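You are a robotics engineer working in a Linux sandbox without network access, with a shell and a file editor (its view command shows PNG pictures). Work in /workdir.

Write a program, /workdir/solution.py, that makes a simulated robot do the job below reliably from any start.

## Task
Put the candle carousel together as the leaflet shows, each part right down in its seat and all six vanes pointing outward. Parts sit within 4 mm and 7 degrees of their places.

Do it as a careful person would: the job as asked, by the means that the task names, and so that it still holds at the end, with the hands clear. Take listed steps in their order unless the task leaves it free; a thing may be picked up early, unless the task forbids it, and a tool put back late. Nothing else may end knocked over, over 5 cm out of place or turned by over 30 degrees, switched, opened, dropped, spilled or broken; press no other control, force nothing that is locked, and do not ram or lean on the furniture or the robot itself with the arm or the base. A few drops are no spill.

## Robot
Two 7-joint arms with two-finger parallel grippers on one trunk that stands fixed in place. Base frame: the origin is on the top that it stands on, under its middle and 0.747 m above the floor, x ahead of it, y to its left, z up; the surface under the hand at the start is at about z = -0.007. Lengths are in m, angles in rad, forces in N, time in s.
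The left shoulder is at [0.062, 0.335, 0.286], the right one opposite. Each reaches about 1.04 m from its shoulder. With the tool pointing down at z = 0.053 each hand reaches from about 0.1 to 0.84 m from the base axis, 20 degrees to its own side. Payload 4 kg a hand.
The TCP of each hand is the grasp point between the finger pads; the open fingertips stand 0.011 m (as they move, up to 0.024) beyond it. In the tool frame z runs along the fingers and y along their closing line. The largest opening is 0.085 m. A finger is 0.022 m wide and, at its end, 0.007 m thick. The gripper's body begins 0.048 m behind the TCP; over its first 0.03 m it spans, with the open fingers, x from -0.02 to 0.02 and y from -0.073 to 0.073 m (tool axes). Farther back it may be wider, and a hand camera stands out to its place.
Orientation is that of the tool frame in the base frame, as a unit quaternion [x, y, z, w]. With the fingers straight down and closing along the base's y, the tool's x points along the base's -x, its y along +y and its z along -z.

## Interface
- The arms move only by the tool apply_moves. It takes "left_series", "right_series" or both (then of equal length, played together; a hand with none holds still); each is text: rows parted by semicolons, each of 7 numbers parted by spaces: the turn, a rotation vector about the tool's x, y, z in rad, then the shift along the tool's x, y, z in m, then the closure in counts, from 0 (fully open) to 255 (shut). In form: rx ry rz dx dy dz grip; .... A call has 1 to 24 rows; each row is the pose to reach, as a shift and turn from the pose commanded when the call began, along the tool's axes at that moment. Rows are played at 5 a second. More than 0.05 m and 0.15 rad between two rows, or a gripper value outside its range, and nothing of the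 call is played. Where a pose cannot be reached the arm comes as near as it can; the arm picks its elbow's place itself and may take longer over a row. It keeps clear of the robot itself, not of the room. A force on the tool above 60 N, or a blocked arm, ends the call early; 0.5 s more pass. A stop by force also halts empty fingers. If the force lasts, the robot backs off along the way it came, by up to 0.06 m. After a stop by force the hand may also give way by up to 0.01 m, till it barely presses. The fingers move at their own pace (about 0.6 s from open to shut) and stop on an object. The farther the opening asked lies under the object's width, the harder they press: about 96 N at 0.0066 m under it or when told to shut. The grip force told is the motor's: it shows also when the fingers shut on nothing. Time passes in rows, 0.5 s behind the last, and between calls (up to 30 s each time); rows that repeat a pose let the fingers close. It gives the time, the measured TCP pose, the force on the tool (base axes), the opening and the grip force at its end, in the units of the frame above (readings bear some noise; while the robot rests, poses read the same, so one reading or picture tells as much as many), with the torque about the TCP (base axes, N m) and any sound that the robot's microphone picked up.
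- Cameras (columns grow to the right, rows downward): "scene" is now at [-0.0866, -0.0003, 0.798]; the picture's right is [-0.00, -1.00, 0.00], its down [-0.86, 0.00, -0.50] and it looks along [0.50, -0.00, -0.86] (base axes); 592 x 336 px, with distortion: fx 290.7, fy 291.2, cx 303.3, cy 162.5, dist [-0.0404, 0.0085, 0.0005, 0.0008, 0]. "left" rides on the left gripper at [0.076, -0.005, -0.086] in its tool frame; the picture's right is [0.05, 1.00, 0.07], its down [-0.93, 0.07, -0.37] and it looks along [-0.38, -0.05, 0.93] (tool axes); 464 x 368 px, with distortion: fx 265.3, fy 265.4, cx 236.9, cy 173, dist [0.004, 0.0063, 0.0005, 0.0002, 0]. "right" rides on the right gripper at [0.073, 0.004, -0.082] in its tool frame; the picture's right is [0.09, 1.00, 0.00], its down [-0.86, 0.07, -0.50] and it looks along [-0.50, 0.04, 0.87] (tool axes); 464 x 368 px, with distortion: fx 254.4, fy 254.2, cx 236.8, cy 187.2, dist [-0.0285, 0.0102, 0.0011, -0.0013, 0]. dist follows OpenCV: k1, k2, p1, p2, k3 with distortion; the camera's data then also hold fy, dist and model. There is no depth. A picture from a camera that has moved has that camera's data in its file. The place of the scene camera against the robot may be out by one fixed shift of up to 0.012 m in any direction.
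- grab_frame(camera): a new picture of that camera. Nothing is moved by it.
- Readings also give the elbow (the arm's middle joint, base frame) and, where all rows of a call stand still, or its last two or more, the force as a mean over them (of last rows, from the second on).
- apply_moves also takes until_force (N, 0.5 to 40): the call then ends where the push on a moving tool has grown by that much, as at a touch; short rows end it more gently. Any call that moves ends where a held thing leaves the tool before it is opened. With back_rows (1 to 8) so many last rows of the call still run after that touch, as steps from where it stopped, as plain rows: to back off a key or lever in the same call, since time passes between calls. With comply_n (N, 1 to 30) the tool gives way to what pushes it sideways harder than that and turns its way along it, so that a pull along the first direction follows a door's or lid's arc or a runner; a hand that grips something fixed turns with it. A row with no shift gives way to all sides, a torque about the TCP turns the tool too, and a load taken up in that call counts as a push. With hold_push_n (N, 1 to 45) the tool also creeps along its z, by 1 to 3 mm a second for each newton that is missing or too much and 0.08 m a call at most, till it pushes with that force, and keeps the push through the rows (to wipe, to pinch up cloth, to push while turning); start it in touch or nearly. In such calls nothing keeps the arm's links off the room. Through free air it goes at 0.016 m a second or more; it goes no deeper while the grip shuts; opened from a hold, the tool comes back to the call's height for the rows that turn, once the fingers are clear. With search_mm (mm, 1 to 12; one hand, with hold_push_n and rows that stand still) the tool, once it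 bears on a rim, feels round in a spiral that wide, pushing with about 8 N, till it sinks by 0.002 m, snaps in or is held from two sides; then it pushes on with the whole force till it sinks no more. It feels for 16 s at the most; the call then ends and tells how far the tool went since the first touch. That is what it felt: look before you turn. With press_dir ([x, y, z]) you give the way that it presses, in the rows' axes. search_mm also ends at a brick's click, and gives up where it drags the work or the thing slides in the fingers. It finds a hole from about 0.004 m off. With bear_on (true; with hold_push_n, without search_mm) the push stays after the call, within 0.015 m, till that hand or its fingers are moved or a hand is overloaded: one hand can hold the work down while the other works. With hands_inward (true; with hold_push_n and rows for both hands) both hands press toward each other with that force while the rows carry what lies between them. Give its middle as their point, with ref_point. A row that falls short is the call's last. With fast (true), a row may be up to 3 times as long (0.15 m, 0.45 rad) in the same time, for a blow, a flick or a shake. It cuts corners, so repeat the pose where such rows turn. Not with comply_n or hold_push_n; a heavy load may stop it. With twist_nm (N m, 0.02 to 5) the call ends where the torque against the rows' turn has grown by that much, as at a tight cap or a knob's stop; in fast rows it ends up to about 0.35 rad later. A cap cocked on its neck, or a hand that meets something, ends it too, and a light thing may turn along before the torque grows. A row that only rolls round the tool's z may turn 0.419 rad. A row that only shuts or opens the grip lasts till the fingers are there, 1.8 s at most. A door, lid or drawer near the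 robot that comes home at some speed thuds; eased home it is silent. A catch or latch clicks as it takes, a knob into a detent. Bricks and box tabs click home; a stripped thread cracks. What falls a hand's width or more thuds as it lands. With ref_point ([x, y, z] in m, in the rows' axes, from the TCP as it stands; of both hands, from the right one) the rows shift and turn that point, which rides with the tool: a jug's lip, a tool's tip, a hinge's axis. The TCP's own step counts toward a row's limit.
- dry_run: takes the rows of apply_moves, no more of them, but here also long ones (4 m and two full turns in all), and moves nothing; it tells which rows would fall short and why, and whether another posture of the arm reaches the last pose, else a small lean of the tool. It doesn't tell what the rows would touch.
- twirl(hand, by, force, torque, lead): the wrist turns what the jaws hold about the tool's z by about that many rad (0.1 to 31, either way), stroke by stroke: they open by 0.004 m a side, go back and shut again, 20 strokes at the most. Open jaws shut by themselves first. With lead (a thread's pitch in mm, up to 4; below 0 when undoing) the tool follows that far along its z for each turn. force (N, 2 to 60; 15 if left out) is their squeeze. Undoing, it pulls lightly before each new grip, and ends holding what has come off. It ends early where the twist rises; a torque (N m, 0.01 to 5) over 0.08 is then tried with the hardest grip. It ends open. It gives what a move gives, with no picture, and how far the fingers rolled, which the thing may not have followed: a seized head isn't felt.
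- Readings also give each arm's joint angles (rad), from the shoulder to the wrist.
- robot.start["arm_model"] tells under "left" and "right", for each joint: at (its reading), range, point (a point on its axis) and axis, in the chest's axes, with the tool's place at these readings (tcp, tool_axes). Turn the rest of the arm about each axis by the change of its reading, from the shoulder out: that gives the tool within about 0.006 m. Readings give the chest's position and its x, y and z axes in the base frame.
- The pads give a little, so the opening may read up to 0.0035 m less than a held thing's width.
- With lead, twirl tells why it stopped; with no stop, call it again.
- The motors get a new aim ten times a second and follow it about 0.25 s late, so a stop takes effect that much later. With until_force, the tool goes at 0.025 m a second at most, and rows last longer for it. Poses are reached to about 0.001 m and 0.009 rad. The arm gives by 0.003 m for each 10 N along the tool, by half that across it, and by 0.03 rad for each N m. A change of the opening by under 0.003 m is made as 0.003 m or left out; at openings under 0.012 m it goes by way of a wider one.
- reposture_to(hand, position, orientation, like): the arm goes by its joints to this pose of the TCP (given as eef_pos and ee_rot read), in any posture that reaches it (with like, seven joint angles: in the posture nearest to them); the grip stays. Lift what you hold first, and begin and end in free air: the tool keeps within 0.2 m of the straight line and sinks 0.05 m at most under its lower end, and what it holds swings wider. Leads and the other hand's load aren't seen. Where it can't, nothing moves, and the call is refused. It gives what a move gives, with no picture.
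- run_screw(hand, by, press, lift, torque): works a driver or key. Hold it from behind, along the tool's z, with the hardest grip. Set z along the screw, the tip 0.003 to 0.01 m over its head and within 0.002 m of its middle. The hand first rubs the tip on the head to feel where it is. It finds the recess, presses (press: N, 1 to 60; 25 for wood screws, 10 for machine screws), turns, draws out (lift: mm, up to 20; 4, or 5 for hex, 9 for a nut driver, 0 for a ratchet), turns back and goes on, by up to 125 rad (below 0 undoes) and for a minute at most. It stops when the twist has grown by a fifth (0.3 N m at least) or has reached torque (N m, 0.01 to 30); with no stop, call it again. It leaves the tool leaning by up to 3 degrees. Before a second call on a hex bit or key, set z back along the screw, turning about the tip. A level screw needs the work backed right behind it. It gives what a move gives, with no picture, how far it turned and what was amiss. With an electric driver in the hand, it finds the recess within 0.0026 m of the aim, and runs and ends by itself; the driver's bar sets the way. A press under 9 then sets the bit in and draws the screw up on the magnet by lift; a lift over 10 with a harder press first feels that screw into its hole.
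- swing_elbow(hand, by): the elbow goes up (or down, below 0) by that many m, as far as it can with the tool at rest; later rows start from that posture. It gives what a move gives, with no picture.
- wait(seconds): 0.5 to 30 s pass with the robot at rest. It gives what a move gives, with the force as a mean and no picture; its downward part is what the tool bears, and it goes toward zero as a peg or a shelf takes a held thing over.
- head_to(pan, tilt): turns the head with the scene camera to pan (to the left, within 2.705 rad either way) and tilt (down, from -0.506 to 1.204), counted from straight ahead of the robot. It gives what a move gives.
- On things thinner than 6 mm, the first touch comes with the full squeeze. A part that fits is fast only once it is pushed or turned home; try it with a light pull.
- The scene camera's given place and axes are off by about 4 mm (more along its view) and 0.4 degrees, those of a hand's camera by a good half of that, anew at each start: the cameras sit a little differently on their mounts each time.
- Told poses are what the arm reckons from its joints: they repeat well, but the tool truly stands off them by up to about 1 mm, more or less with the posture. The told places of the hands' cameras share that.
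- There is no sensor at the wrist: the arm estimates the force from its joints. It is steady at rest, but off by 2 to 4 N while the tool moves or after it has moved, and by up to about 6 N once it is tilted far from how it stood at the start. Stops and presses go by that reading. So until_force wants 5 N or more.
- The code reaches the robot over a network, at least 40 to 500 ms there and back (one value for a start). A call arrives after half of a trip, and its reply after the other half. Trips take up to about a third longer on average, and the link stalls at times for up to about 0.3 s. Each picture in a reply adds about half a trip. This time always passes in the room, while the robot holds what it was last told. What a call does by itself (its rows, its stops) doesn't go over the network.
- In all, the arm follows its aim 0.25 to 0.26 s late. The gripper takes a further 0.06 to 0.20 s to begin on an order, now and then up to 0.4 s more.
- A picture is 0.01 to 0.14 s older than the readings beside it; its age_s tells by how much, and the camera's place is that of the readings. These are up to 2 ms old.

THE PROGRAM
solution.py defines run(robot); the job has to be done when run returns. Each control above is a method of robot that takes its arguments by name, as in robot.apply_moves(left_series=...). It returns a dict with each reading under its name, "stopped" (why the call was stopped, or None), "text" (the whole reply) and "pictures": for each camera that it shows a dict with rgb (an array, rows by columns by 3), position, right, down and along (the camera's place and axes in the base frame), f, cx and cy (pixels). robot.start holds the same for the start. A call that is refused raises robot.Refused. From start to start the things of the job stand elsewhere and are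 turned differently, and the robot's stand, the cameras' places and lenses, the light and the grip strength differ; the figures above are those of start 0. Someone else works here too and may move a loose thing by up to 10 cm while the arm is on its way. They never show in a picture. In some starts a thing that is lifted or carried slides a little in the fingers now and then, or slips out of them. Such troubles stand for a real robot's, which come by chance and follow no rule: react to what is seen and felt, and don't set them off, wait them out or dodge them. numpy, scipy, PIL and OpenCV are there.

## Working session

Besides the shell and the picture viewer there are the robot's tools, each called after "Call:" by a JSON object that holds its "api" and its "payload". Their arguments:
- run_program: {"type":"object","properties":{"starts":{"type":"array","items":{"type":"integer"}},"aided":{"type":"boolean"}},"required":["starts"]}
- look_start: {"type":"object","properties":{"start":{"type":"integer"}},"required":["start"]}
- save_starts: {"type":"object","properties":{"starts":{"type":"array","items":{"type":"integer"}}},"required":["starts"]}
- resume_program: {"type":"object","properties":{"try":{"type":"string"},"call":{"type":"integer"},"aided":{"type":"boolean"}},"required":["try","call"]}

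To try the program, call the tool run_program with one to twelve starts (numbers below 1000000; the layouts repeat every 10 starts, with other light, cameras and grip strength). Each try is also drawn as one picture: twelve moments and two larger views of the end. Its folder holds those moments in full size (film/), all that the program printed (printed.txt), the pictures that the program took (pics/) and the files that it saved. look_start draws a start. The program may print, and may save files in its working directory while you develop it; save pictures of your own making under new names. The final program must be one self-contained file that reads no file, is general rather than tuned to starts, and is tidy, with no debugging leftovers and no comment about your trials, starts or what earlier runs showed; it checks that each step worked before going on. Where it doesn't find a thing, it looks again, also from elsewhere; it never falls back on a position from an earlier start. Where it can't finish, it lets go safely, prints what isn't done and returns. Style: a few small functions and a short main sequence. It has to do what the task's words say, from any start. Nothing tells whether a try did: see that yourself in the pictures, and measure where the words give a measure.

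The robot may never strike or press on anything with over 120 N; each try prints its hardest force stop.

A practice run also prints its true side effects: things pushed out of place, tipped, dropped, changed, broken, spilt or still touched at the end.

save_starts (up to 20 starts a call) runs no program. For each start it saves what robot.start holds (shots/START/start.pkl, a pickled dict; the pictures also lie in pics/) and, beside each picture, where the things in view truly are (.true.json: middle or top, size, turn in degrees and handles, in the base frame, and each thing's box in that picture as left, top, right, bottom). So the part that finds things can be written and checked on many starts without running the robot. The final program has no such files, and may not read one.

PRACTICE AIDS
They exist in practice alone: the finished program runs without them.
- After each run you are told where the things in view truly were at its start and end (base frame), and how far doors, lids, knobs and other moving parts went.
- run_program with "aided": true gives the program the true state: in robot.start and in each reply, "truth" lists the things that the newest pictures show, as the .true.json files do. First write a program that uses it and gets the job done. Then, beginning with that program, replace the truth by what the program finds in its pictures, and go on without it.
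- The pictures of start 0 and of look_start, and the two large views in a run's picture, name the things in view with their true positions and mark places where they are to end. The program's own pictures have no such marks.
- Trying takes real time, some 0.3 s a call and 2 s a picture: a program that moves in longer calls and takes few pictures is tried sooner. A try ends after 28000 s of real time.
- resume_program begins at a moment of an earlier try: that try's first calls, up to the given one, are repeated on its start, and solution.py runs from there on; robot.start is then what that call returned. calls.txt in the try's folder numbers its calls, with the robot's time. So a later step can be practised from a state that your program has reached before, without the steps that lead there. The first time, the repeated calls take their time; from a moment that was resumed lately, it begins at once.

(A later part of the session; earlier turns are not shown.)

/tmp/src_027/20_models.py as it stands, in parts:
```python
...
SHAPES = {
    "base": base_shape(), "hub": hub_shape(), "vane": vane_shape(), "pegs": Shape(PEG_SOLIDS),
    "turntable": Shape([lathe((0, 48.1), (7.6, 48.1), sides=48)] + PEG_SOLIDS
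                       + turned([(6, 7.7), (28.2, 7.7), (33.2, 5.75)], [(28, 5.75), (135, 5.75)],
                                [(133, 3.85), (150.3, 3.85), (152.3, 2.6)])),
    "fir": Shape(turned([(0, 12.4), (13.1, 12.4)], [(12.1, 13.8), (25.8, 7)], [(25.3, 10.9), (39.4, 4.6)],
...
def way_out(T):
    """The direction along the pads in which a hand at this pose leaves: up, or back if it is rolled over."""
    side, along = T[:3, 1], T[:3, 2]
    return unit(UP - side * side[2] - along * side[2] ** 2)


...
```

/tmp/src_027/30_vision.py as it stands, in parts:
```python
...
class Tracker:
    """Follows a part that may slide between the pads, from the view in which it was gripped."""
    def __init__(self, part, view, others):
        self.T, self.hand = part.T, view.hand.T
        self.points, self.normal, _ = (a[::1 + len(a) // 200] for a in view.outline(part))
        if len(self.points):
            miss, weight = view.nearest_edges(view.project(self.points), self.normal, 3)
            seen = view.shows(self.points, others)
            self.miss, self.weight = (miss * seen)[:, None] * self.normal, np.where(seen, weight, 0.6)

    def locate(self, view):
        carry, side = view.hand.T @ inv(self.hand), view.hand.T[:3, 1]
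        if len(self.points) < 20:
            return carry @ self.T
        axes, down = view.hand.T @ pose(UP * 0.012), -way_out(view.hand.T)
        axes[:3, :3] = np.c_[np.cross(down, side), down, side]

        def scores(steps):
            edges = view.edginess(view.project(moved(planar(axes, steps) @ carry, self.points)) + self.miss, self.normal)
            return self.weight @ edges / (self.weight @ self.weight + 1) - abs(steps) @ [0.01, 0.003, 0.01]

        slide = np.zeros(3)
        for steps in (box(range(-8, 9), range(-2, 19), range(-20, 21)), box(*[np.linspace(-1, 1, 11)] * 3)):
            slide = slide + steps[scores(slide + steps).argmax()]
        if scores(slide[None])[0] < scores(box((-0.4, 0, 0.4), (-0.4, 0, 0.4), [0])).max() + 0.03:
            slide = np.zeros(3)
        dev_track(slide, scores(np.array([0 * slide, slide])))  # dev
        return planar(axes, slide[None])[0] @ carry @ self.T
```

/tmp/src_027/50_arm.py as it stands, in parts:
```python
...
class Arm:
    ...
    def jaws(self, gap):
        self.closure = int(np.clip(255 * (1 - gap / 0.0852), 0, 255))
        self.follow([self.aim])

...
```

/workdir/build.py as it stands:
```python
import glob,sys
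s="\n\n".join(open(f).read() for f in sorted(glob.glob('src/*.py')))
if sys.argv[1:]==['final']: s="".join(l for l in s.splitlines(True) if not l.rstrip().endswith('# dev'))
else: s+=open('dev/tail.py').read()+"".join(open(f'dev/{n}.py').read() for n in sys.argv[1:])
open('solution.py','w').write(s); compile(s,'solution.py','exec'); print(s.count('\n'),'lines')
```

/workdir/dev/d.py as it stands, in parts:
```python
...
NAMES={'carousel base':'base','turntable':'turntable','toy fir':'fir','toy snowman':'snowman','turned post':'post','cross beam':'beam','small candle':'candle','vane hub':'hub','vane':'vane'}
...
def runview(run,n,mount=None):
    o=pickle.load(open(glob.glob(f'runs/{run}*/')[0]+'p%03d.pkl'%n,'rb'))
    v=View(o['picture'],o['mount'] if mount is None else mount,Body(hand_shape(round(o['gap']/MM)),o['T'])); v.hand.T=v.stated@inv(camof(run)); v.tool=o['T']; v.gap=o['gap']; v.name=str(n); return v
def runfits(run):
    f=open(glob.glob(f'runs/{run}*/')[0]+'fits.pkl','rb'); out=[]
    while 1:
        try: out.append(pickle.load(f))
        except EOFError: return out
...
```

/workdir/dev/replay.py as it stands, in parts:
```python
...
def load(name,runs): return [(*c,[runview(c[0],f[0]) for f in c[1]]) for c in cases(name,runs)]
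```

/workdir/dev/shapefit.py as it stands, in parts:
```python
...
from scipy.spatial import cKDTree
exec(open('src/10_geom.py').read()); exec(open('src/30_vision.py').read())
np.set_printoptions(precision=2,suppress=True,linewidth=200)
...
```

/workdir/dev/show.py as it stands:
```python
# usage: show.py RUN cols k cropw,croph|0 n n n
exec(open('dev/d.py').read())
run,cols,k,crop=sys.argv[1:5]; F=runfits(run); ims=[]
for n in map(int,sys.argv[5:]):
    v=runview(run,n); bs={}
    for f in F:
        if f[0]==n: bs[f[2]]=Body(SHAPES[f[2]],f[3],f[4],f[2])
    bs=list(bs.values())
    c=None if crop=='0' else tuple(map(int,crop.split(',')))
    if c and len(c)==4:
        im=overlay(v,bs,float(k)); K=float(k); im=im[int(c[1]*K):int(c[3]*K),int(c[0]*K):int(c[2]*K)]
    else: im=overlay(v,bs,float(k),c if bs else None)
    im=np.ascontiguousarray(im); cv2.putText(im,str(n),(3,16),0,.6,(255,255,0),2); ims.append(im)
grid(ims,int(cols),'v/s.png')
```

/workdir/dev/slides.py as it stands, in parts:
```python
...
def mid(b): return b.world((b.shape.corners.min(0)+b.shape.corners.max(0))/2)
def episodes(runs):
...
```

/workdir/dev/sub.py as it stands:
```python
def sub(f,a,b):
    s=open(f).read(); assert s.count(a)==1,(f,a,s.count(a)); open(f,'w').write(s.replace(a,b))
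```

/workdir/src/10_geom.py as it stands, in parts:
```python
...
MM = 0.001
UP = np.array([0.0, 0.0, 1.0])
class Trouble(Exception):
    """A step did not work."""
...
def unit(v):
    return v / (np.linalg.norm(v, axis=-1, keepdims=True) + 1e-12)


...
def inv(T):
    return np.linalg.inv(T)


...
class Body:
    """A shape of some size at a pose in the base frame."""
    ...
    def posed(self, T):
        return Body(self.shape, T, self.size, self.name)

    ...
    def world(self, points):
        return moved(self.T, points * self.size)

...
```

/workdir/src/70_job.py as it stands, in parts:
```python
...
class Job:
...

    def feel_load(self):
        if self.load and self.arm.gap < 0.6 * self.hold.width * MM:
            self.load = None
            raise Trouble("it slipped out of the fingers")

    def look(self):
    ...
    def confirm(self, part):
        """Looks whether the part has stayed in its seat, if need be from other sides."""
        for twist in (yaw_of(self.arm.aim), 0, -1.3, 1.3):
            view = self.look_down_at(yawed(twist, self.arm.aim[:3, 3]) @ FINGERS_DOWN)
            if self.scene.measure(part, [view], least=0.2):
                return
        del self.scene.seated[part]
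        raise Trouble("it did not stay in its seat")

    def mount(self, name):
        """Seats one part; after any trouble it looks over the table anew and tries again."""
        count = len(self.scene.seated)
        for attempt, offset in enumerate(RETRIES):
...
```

View /workdir/v/s.png

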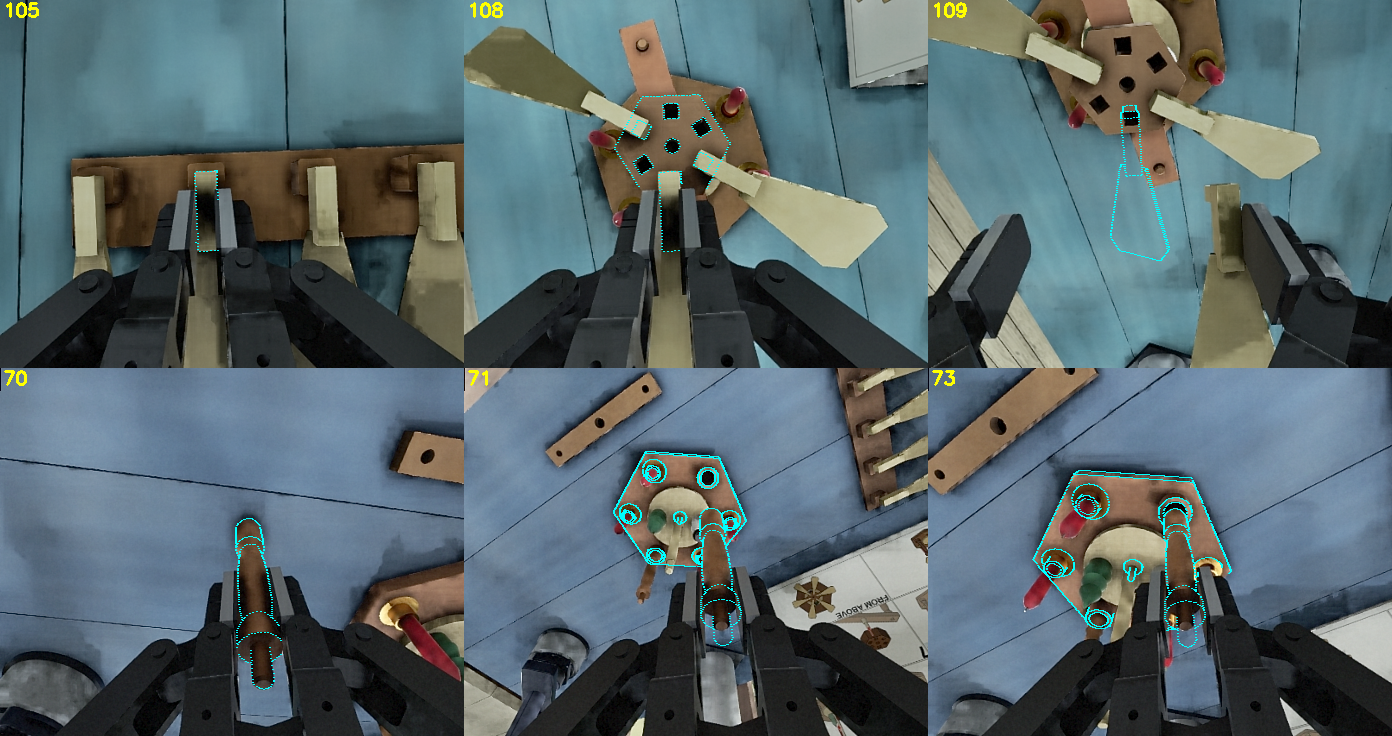

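```bash
cd /workdir && export OMP_NUM_THREADS=1 OPENBLAS_NUM_THREADS=1 && python - <<'E'
exec(open('dev/sub.py').read())
f='src/30_vision.py'
sub(f,'''        self.T, self.hand = part.T, view.hand.T
''','''        self.T, self.hand = part.T, view.hand.T
        self.farthest = int(((part.world(part.shape.corners) - view.hand.at) @ way_out(self.hand)).max() / MM) + 24
''')
sub(f,"range(-2, 19)","range(-2, self.farthest)")
E
cat dev/slides.py; cat dev/err.py; bash dev/L.sh 028_start140 758 850 140 | head -14;  python dev/tr.py 028_start140 vane 110 112 113 114 116 118 119 | cut -c1-420
```

```text
exec(open('dev/d.py').read())
def true_of(o,name,c):
    ts=[t for t in o['truth'] or [] if NAMES.get(t['name'])==name]
    t=min(ts,key=lambda t:np.linalg.norm(t['centre']-c),default=None)
    return t if t and np.linalg.norm(t['centre']-c)<0.03 else None
def mid(b): return b.world((b.shape.corners.min(0)+b.shape.corners.max(0))/2)
def episodes(runs):
    out=[]
    for d in sorted(sum([glob.glob(f'runs/{p}*/') for p in runs],[])):
        run=d[5:-1]; ep=None
        if run=='013_start55': continue
        for n,what,name,T,size,before in runfits(run):
            if what not in('gripped','in hand'): continue
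            o=pickle.load(open(d+'p%03d.pkl'%n,'rb')); b=Body(SHAPES[name],T,size,name); t=true_of(o,name,mid(b))
            H=camera_pose(o['picture'])@inv(camof(run))
            if what=='gripped':
                ep=dict(run=run,n=n,name=name,T=T,size=size,H=H,t=t,looks=[]) if t else None
                if ep: out.append(ep)
            elif ep and t:
                carry=H@inv(ep['H']); side=H[:3,1]; down=-way_out(H); ax=np.c_[np.cross(down,side),down,side]
                true=(t['centre']-moved(carry,np.array(ep['t']['centre'])))@ax/MM
                est=(mid(b)-mid(b.posed(carry@ep['T'])))@ax/MM
                tilt0=np.degrees(np.arccos((carry@ep['T'])[2,2].clip(-1,1)))
                ep['looks'].append(dict(n=n,true=true,est=est,dtilt=t['tilt']-tilt0,rot=np.degrees(turn_of(T@inv(carry@ep['T'])))@side,t=t))
    return out
if __name__=='__main__' and sys.argv[0].endswith('slides.py'):
    E=episodes(['011','013','016','017']); pickle.dump(E,open('/tmp/eps.pkl','wb')); print(len(E))
    for e in E:
        if any(np.linalg.norm(l['true'][:2])>2.0 or np.linalg.norm(l['est'])>1 for l in e['looks']):
            print(e['run'][:3],e['run'][9:],e['name'],e['n'],' | '.join('%.0f,%.0f,t%.0f/%.0f,%.0f,r%.0f'%(*l['true'][:2],l['dtilt'],*l['est'][:2],l['rot']) for l in e['looks'][:6]).replace('-0,','0,').replace('-0','0'))
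# errors along the camera's level view direction (and up) against truth
exec(open('dev/d.py').read())
names=sys.argv[1].split(',')
for d in sorted(sum([glob.glob(f'runs/{p}*/') for p in sys.argv[2:]],[])):
    run=d[5:-1]; cur=None; k=0
    for n,what,name,T,size,before in runfits(run):
        if what=='approach':
            if name in names and (name!=cur or k>2): k=0; print('\n'+run[-4:],name[:4],end=' ')
            cur=name
        if cur not in names or what=='seated': continue
        k+=1
        if k>9 or what=='in hand' and k<8: continue
        o=pickle.load(open(d+'p%03d.pkl'%n,'rb')); b=Body(SHAPES[name],T,size,name); c=b.world((b.shape.corners.min(0)+b.shape.corners.max(0))/2)
        ts=[np.array(t['centre']) for t in o['truth'] if NAMES.get(t['name'])==name]
        if not ts: print(what[:2],'?',end=' '); continue
        e=min((c-t for t in ts),key=np.linalg.norm)/MM; u=unit(np.cross(UP,o['T'][:3,1]))
        if what=='gripped': print('cam%.0f'%np.degrees(np.arccos(-o['picture']['along'][2])),end=' ')
        print(f'{what[:2] if what!="carrier" else name[:2].upper()} {e@u:.1f},{e@np.cross(UP,u):.1f},{e[2]:.1f}',end=' |')
== vane 757.9
 mv t=760 [ 368. -121. 302.] e [-0.3 -0. 1.1] [ 0. -0.3 0.1] F [-0.8, 0.4, 0.8] gap 84.7 
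 mv t=760 [ 368. -121. 301.] e [-0.1 -0.1 0.7] [-0.1 -0.1 0.1] F [-0.9, 0.2, 0.5] gap 84.7 
 mv t=764 [ 427. -410. 369.] e [-0.5 -0.3 -0.2] [ 0.3 0.1 -0.2] F [-1.2, -1.0, -0.8] gap 84.7 swing 
 mv t=767 [ 656. -392. 370.] e [ 0.1 -0.1 0.4] [0. 0.2 0. ] F [-0.6, 0.8, -0.1] gap 84.7 swing 
 mv t=770 [ 656. -172. 369.] e [ 0.6 -0.6 0. ] [-0.2 0. -0.1] F [-0.5, 0.3, 0.5] gap 84.7 swing 
 mv t=773 [ 456. -184. 369.] e [ 0.8 -0.5 -0.1] [ 0.1 0. -0.1] F [-1.0, -1.4, -0.6] gap 84.7 swing 
 mv t=775 [400. 45. 369.] e [ 0.5 -0.4 -0.1] [-0.1 -0.2 0.3] F [-1.4, 1.4, 0.6] gap 84.7 swing 
 mv t=777 [226. 118. 369.] e [-0.3 -0.7 0.1] [ 0.1 -0.1 0.1] F [-0.6, 0.4, 1.1] gap 84.7 swing 
 mv t=781 [ 202. -117. 369.] e [ 0.2 0. -0.4] [-0.1 0.1 0.1] F [0.1, 0.3, 1.8] gap 84.7 swing 
 p119 carrier base q 0.53 0.53 [-0.3 0. 0.9] [-0. 0. -0.1]
 p119 carrier hub q 0.54 0.54 [ 0.1 0.1 -0.1] [-0.4 0.4 1.8]
seats vane 0.15 4 [ 1.48 -1.38 0.18]
found leaflet
110 [ 369.3 -120.2  240.4] [('vane', [0.327, -0.159, 0.162], -175.0, [0.144, 0.181]), ('vane', [0.456, -0.149, 0.165], 5.0, [0.148, 0.181]), ('vane', [0.624, -0.366, 0.013], -47.0, [-0.004, 0.031]), ('vane', [0.586, -0.401, 0.013], -47.0, [-0.004, 0.031])]
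112 [ 369.  -120.4  240.6] [('vane', [0.327, -0.159, 0.162], -175.0, [0.144, 0.181]), ('vane', [0.456, -0.149, 0.165], 5.0, [0.148, 0.181]), ('vane', [0.624, -0.366, 0.013], -47.0, [-0.004, 0.031]), ('vane', [0.586, -0.401, 0.013], -47.0, [-0.004, 0.031])]
113 [ 426.9 -410.   368.9] [('vane', [0.327, -0.159, 0.162], -175.0, [0.144, 0.181]), ('vane', [0.456, -0.149, 0.165], 5.0, [0.148, 0.181]), ('vane', [0.624, -0.366, 0.013], -47.0, [-0.004, 0.031]), ('vane', [0.586, -0.401, 0.013], -47.0, [-0.004, 0.031])]
114 [ 656.5 -392.5  369.5] [('vane', [0.327, -0.159, 0.162], -175.0, [0.144, 0.181]), ('vane', [0.456, -0.149, 0.165], 5.0, [0.148, 0.181]), ('vane', [0.624, -0.366, 0.013], -47.0, [-0.004, 0.031]), ('vane', [0.586, -0.401, 0.013], -47.0, [-0.004, 0.031])]
116 [ 456.2 -184.   369. ] [('vane', [0.327, -0.159, 0.162], -175.0, [0.144, 0.181]), ('vane', [0.456, -0.149, 0.165], 5.0, [0.148, 0.181]), ('vane', [0.624, -0.366, 0.013], -47.0, [-0.004, 0.031]), ('vane', [0.586, -0.401, 0.013], -47.0, [-0.004, 0.031])]
118 [226.4 118.4 369.2] [('vane', [0.327, -0.159, 0.162], -175.0, [0.144, 0.181]), ('vane', [0.456, -0.149, 0.165], 5.0, [0.148, 0.181]), ('vane', [0.624, -0.366, 0.013], -47.0, [-0.004, 0.031]), ('vane', [0.586, -0.401, 0.013], -47.0, [-0.004, 0.031])]
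119 [ 202.3 -117.1  368.7] [('vane', [0.327, -0.159, 0.162], -175.0, [0.144, 0.181]), ('vane', [0.456, -0.149, 0.165], 5.0, [0.148, 0.181]), ('vane', [0.624, -0.366, 0.013], -47.0, [-0.004, 0.031]), ('vane', [0.586, -0.401, 0.013], -47.0, [-0.004, 0.031])]
```

```bash
cd /workdir && export OMP_NUM_THREADS=1 OPENBLAS_NUM_THREADS=1 && python dev/show.py 028_start140 4 0.75 0 110 111 112 113 116 118 119 120 121 122 146 147; grep -n "thud\|sound" runs/028_start140/printed.txt | cut -c1-220; grep "found vane" runs/028_start140/printed.txt
```

```text
found vane [ 480. -441.   15.][0.81 0.66]3 [ 518. -405.   16.][0.82 0.61]3 [ 555. -370.   16.][0.81 0.59]3 [ 630. -298.   16.][0.7  0.65]3 [ 668. -262.   15.][0.74 0.56]3 [ 593. -334.   15.][0.68 0.64]3
found vane [ 556. -369.   15.][0.76 0.55]3 [ 594. -334.   16.][0.63 0.62]3 [ 480. -439.   16.][0.67 0.56]3
found vane [ 616. -568.    7.][0.8  0.66]155
found vane [264. 144.   7.][0.82 0.68]27
```

View /workdir/v/s.png

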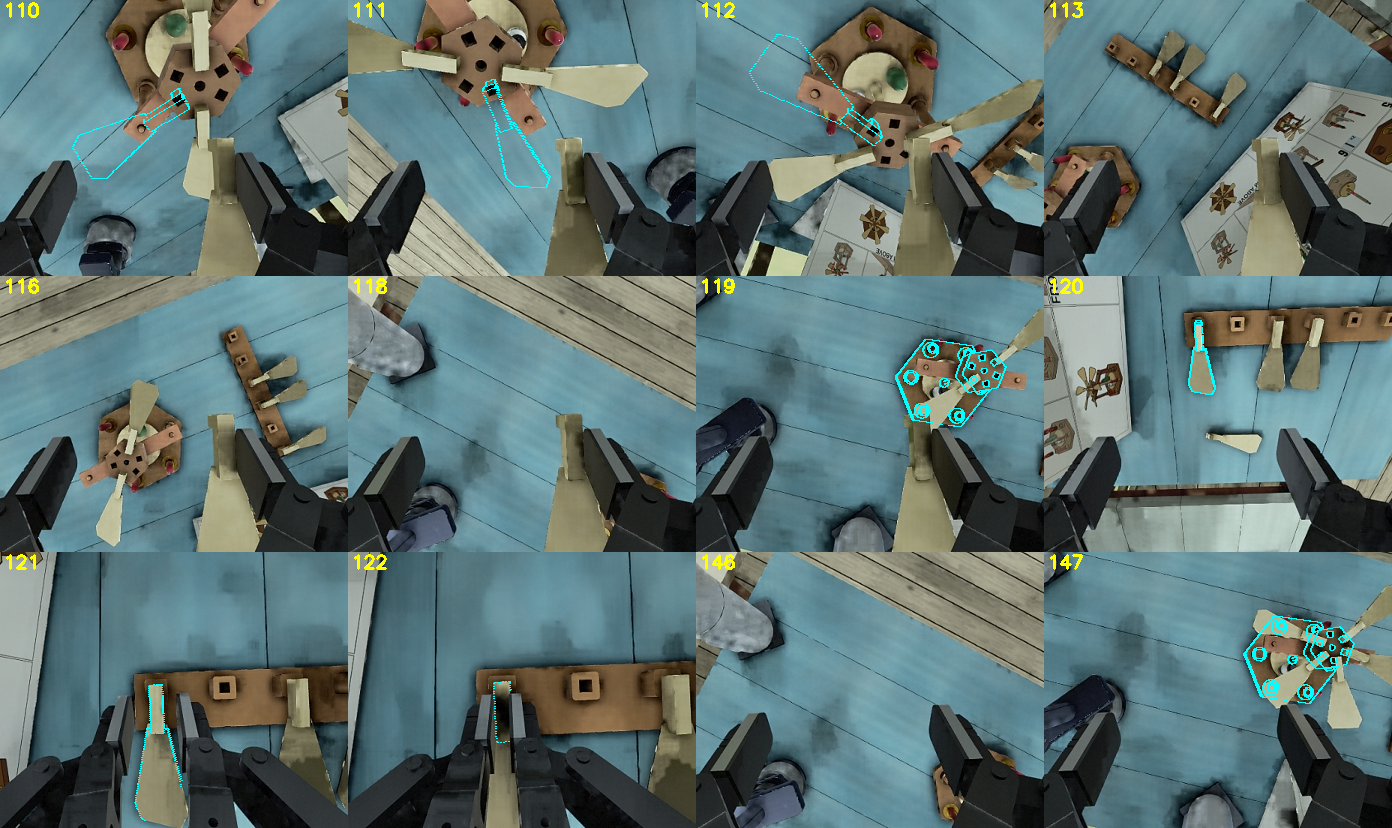

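```bash
cd /workdir && export OMP_NUM_THREADS=1 OPENBLAS_NUM_THREADS=1 && python - <<'E'
exec(open('dev/sub.py').read())
f='src/70_job.py'
sub(f,'''    def feel_load(self):
        if self.load and self.arm.gap < 0.6 * self.hold.width * MM:
            self.load = None
            raise Trouble("it slipped out of the fingers")
''','''    def feel_load(self, complaint="it slipped out of the fingers"):
        if self.load and self.arm.gap < 0.6 * self.hold.width * MM:
            self.load = None
            raise Trouble(complaint)
''')
sub(f,'''        del self.scene.seated[part]
        raise Trouble("it did not stay in its seat")
''','''        del self.scene.seated[part]
        self.load = part
        self.arm.jaws(0)
        self.feel_load("it did not stay in its seat")
        raise Trouble("it clung to a finger")
''')
E
cat > dev/bias.py <<'E'
# mean errors (along the camera's level view, across, up) of load and carrier at the last look before the first push
exec(open('dev/d.py').read())
import re
R=collections.defaultdict(list)
for d in sorted(sum([glob.glob(f'runs/{p}*/') for p in sys.argv[2:]],[])):
    run=d[5:-1]
    if not os.path.exists(d+'fits.pkl'): continue
    F=runfits(run); L=open(d+'printed.txt').read().split('\n'); last=None; first=False; eps=[]
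    for l in L:
        m=re.match(r'\s+p(\d+) (gripped|in hand)',l)
        if m:
            last=int(m[1])
            if m[2]=='gripped': first=True; g=last; slid=False
            slid|='SLIDE' in l
        m=re.match(r'\s+PUSH (\w+) (\d)',l)
        if m and first: first=False; eps.append([m[1],g,last,0,slid])
        if m and eps: eps[-1][3]+=1
    for name,g,n,k,slid in eps:
        if name not in sys.argv[1].split(',') or slid: continue
        row=[]
        for nn,w in ((g-1,'approach'),(g,'gripped'),(n,'in hand'),(n,'carrier')):
            f=[f for f in F if f[0]==nn and f[1]==w][-1]; o=pickle.load(open(d+'p%03d.pkl'%nn,'rb')); b=Body(SHAPES[f[2]],f[3],f[4]); c=b.world((b.shape.corners.min(0)+b.shape.corners.max(0))/2)
            ts=[np.array(t['centre']) for t in o['truth'] or [] if NAMES.get(t['name'])==f[2]]
            e=min((c-t for t in ts),key=np.linalg.norm,default=np.full(3,np.nan))/MM; u=unit(np.cross(UP,o['T'][:3,1]))
            if np.linalg.norm(e)>9: e=e*np.nan
            row+=[e@u,e@np.cross(UP,u),e[2]]
        R[name].append((run,k,np.array(row)))
np.set_printoptions(precision=1,suppress=True,linewidth=200)
for name,r in R.items():
    A=np.array([x[2] for x in r]); print(name,len(A),'retry',sum(x[1]>1 for x in r),'\n mean',np.nanmean(A,0),'\n sd  ',np.nanstd(A,0),'\n rel ',np.nanmean(A[:,6:9]-A[:,9:],0),np.nanstd(A[:,6:9]-A[:,9:],0))
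    for run,k,row in r:
        if k>1: print('   ',run,k,row)
E
python dev/bias.py post,candle,fir,snowman 02
```

```text
fir 25 retry 7 
 mean [-0.2  0.2  0.3 -0.3  0.2  0.1 -0.   0.   0.2  0.1 -0.   0.5] 
 sd   [0.9 0.9 0.7 0.8 0.6 0.5 0.7 0.7 0.6 0.4 0.7 0.4] 
 rel  [-0.1  0.  -0.4] [0.7 0.4 0.6]
    025_start133 21 [-1.8  1.7  0.8 -1.3  1.5  0.  -1.  -1.1  0.4 -0.6 -1.1  1. ]
    025_start133 21 [-0.8  0.7  0.6 -1.2  0.9 -0.3 -0.9  1.   0.2 -0.5  0.9  0.9]
    025_start133 21 [-1.4  1.6  1.4 -0.2  1.3  1.5  0.8  1.3  1.5 -0.2  1.6  0.8]
    025_start133 8 [-0.7  0.3  1.2 -0.7 -0.5  0.1  0.3 -1.1  0.8  0.8 -1.1  0.8]
    025_start139 2 [ 0.3 -0.5 -0.8  0.9 -0.2 -0.9 -0.2  0.6 -0.2  0.2  0.9  0.7]
    028_start154 2 [-1.9 -0.1 -0.1 -1.3 -0.4 -0.  -0.2  0.1  0.5 -0.4 -0.   0.4]
    028_start159 3 [-1.3 -0.3 -1.3 -1.9 -0.6 -0.6 -2.  -0.2 -0.8  0.2 -0.4  1.2]
candle 100 retry 3 
 mean [ 0.8  0.1 -0.8  0.3  0.  -0.7  0.3  0.1 -0.6 -0.2  0.1  0. ] 
 sd   [0.7 0.7 0.8 0.7 0.6 0.8 0.7 0.5 0.9 0.7 0.5 0.7] 
 rel  [ 0.5  0.1 -0.6] [0.6 0.5 0.7]
    023_start115 2 [ 1.8 -0.2 -2.   1.2  0.7 -2.   1.9  0.3 -2.  -0.5 -0.8 -1.2]
    025_start131 14 [ 3.6 -0.9  0.7  3.9 -0.9  0.5 -0.1 -0.3  3.2 -0.4 -0.7  0.9]
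    025_start137 3 [ 0.2  0.3 -1.4 -0.3 -0.2 -1.4 -0.2  0.1 -1.4  0.3 -0.   0.4]
post 54 retry 7 
 mean [ 0.1  0.2  0.2  0.2 -0.   0.3  0.3  0.1  0.3  0.   0.1 -0.1] 
 sd   [0.6 0.6 0.7 0.7 0.6 0.7 0.7 0.5 0.7 0.8 0.6 0.7] 
 rel  [ 0.2 -0.   0.4] [0.5 0.5 0.6]
    025_start137 3 [-0.   0.5 -0.2 -0.1 -0.  -0.   0.2 -0.4 -0.6  0.8 -0.3 -0. ]
    027_start142 5 [-0.2 -0.1 -0.4 -0.1 -0.6 -0.3 -0.2  0.1 -1.  -0.1 -0.  -0.7]
    027_start142 10 [ 0.4  0.1 -0.4  0.1 -0.  -0.4  0.2 -0.1 -0.7 -0.4 -0.4 -0.3]
    028_start142 3 [ 0.2  0.2  0.3 -0.7 -0.3  0.3  0.  -0.1 -0.5  0.2 -0.1  0.6]
    028_start142 3 [-0.2 -0.1  0.7 -0.2  0.1  0.5  0.6  0.3  0.4  0.1  0.   0.7]
    028_start150 3 [ 0.1 -0.2 -0.2  0.  -0.1 -0.2  0.6  0.5 -0.2  0.9 -0.  -0.4]
    028_start154 3 [-0.5 -0.   0.6 -0.3 -0.4  0.8 -0.4  0.   0.8 -0.4 -0.1 -0. ]
snowman 24 retry 6 
 mean [ 0.2  0.   0.5  0.1 -0.1  0.5  0.1 -0.   0.4 -0.4 -0.1  0.5] 
 sd   [0.8 0.8 0.8 0.9 0.7 0.8 0.8 0.7 0.8 0.8 0.7 0.7] 
 rel  [ 0.4  0.1 -0.1] [0.8 0.7 0.7]
    023_start120 15 [ 0.9 -0.7  1.2  0.7 -0.6  1.   0.4 -0.2  1.  -0.3 -0.7  0.8]
    023_start121 2 [-0.1  0.3 -0.   0.5  0.2 -0.2  0.6 -0.1  0.2 -0.9  0.  -0.3]
    023_start122 25 [-0.8  1.3 -0.2 -1.3  0.5 -0.1 -0.5  1.2  0.4 -0.5  0.8  0.1]
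    027_start133 2 [ 0.3 -1.8  1.6  0.4 -1.4  1.7  1.2 -1.7  1.6  0.2 -1.2  1. ]
    027_start145 2 [ 0.3  0.2 -0.7  0.5  0.3 -0.8  0.9  0.4 -0.8 -0.6  0.2  0.1]
    028_start142 3 [ 0.7 -0.1  0.4  0.5 -0.9  0.5  0.1 -0.3  1.3 -0.2 -0.6  0.9]
```

```bash
cd /workdir && export OMP_NUM_THREADS=1 OPENBLAS_NUM_THREADS=1 && cat > /tmp/t2.py <<'E'
exec(open('dev/slides.py').read().split("if __name__")[0])
out=[]
def dev_track(s,q): out.append((s,q))
E=episodes(sys.argv[1:]); far={}; t0=time.time(); N=0
for e in E:
    v=runview(e['run'],e['n']); b=Body(SHAPES[e['name']],e['T'],e['size'],e['name']); tr=Tracker(b,v,[]); far.setdefault(e['name'],set()).add(tr.farthest)
    for l in e['looks'][:3]:
        w=runview(e['run'],l['n']); T=tr.locate(w); N+=1; H=w.hand.T; carry=H@inv(e['H']); side=H[:3,1]; down=-way_out(H); ax=np.c_[np.cross(down,side),down,side]
        est=(mid(b.posed(T))-mid(b.posed(carry@e['T'])))@ax/MM
        if np.linalg.norm((est-l['true'])[:2])>2.3 or abs(l['true'][1])>8: print(e['run'],e['name'],l['n'],'true',l['true'].round(1),'est',est.round(1),'old',l['est'].round(1),out[-1][0].round(1),out[-1][1].round(2))
print(far,N,(time.time()-t0)/N)
E
python /tmp/t2.py 028_start15 & python /tmp/t2.py 027 028_start14 > /tmp/o2; wait; cat /tmp/o2
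```

```text
Traceback (most recent call last):
  File "/tmp/t2.py", line 8, in <module>
    w=runview(e['run'],l['n']); T=tr.locate(w); N+=1; H=w.hand.T; carry=H@inv(e['H']); side=H[:3,1]; down=-way_out(H); ax=np.c_[np.cross(down,side),down,side]
                                  ~~~~~~~~~^^^
  File "src/30_vision.py", line 199, in locate
    slide = slide + steps[scores(slide + steps).argmax()]
                          ~~~~~~^^^^^^^^^^^^^^^
  File "src/30_vision.py", line 194, in scores
    edges = view.edginess(view.project(moved(planar(axes, steps) @ carry, self.points)) + self.miss, self.normal)
  File "src/30_vision.py", line 80, in edginess
    square = self.contrast(uv.swapaxes(0, 1), normal) ** 2
             ~~~~~~~~~~~~~^^^^^^^^^^^^^^^^^^^^^^^^^^^
  File "src/30_vision.py", line 73, in contrast
    xx, xy, yy = cv2.remap(self.slopes, np.float32(uv * 2 + 0.5), None, cv2.INTER_LINEAR).transpose(2, 0, 1)
                 ~~~~~~~~~^^^^^^^^^^^^^^^^^^^^^^^^^^^^^^^^^^^^^^^^^^^^^^^^^^^^^^^^^^^^^^^
cv2.error: OpenCV(4.12.0) /io/opencv/modules/imgproc/src/imgwarp.cpp:1713: error: (-215:Assertion failed) dst.cols < SHRT_MAX && dst.rows < SHRT_MAX && src.cols < SHRT_MAX && src.rows < SHRT_MAX in function 'remap'

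Traceback (most recent call last):
  File "/tmp/t2.py", line 8, in <module>
    w=runview(e['run'],l['n']); T=tr.locate(w); N+=1; H=w.hand.T; carry=H@inv(e['H']); side=H[:3,1]; down=-way_out(H); ax=np.c_[np.cross(down,side),down,side]
                                  ~~~~~~~~~^^^
  File "src/30_vision.py", line 199, in locate
    slide = slide + steps[scores(slide + steps).argmax()]
                          ~~~~~~^^^^^^^^^^^^^^^
  File "src/30_vision.py", line 194, in scores
    edges = view.edginess(view.project(moved(planar(axes, steps) @ carry, self.points)) + self.miss, self.normal)
  File "src/30_vision.py", line 80, in edginess
    square = self.contrast(uv.swapaxes(0, 1), normal) ** 2
             ~~~~~~~~~~~~~^^^^^^^^^^^^^^^^^^^^^^^^^^^
  File "src/30_vision.py", line 73, in contrast
    xx, xy, yy = cv2.remap(self.slopes, np.float32(uv * 2 + 0.5), None, cv2.INTER_LINEAR).transpose(2, 0, 1)
                 ~~~~~~~~~^^^^^^^^^^^^^^^^^^^^^^^^^^^^^^^^^^^^^^^^^^^^^^^^^^^^^^^^^^^^^^^
cv2.error: OpenCV(4.12.0) /io/opencv/modules/imgproc/src/imgwarp.cpp:1713: error: (-215:Assertion failed) dst.cols < SHRT_MAX && dst.rows < SHRT_MAX && src.cols < SHRT_MAX && src.rows < SHRT_MAX in function 'remap'
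```

```bash
cd /workdir && export OMP_NUM_THREADS=1 OPENBLAS_NUM_THREADS=1 && python - <<'E'
exec(open('dev/sub.py').read())
f='src/30_vision.py'
sub(f,"slide = slide + steps[scores(slide + steps).argmax()]","slide = slide + steps[np.concatenate([scores(slide + some) for some in np.array_split(steps, 8)]).argmax()]")
E
python /tmp/t2.py 028_start15 & python /tmp/t2.py 027 028_start14 > /tmp/o2; wait; cat /tmp/o2
```

```text
028_start151 vane 127 true [-0.6  3.6 -0.7] est [ 0.  0. -0.] old [ 0.  0. -0.] [0. 0. 0.] [0.72 0.72]
028_start151 vane 128 true [ 0.3  3.9 -0.3] est [-0.2  1.6  0. ] old [-0.2  1.6  0. ] [0.  1.2 0.6] [0.7  0.78]
028_start157 post 71 true [ 2.2 28.4  0.5] est [ 0.9 26.4 -0. ] old [-1. 18.  0.] [ 0.6 26.4 -0.8] [0.4  0.61]
028_start157 post 72 true [ 2.8 27.9  1.1] est [ 1.2 28.  -0. ] old [-2.1 18.6  0. ] [ 1.2 28.   0. ] [0.34 0.62]
028_start157 post 73 true [ 2.3 28.7  0.8] est [ 1.1 26.8  0. ] old [-0.5 17.8  0. ] [ 0.8 26.8 -0.8] [0.37 0.67]
028_start159 vane 138 true [-0.3  5.1  0. ] est [-0.  0.  0.] old [-0.  0.  0.] [0. 0. 0.] [0.55 0.55]
028_start159 vane 139 true [-0.9  5.3 -0.4] est [-0. -0.  0.] old [-0. -0.  0.] [0. 0. 0.] [0.55 0.55]
{'turntable': {56, 57, 60, 55}, 'fir': {56, 57, 55}, 'snowman': {50, 52, 53, 54}, 'candle': {40, 41}, 'post': {56, 57, 58, 55}, 'beam': {9, 10, 11}, 'hub': {24, 25}, 'vane': {8, 9, 10, 11, 12, 13, 14}} 273 0.4428622277228387
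027_start142 turntable 24 true [-7.3 12.2  0.5] est [-5.8 11.8 -0. ] old [-5.8 11.8 -0. ] [-5.4 12.   0.8] [0.31 0.64]
027_start142 turntable 25 true [-0.1 14.4 -0.2] est [ 0.5 15.8 -0. ] old [ 0.5 15.8 -0. ] [ 0.  15.8 -1. ] [0.33 0.81]
027_start142 turntable 26 true [ 0.1 14.8  0.8] est [ 0.  13.6  0. ] old [ 0.  13.6  0. ] [ 0.  13.6  0. ] [0.38 0.83]
027_start142 candle 68 true [-1.   2.3 -0.4] est [-0. -0.  0.] old [-0. -0.  0.] [0. 0. 0.] [0.75 0.75]
027_start142 vane 125 true [ 0.1  7.9 -0.5] est [ 0. -0. -0.] old [ 0. -0. -0.] [0. 0. 0.] [0.55 0.55]
027_start146 fir 23 true [-0.7 -1.7  0.2] est [ 1.4 -0.2  0. ] old [ 1.9 -0.4  0. ] [ 1.4 -0.2  0. ] [0.55 0.67]
027_start146 candle 51 true [ 0.   0.7 -0.1] est [ 3.   0.8 -0. ] old [ 3.   0.8 -0. ] [ 3.   0.8 -0.2] [0.8  0.87]
027_start146 candle 52 true [ 0.1  0.5 -0.3] est [ 2.6 -0.2  0. ] old [ 2.6 -0.2  0. ] [ 2.6 -0.2  0. ] [0.78 0.83]
028_start140 fir 23 true [-1.6 -0.1 -0.4] est [1.  0.4 0. ] old [1.  0.4 0. ] [1.  0.4 0. ] [0.86 0.94]
{'turntable': {54, 55, 56, 57, 59}, 'fir': {56, 57, 54, 55}, 'snowman': {50, 51, 53, 55}, 'candle': {39, 40, 41, 42, 30}, 'post': {56, 57, 58, 55}, 'beam': {8, 9, 10, 11}, 'hub': {24, 25}, 'vane': {8, 9, 10, 11, 12, 13, 14}} 444 0.4159943461418152
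```

```bash
cd /workdir && export OMP_NUM_THREADS=1 OPENBLAS_NUM_THREADS=1 && python build.py && df -h /workdir | tail -1 && du -sh runs
```

```text
1385 lines
/dev/vda        252G   12G   70G  14% /
9.6G	runs
```

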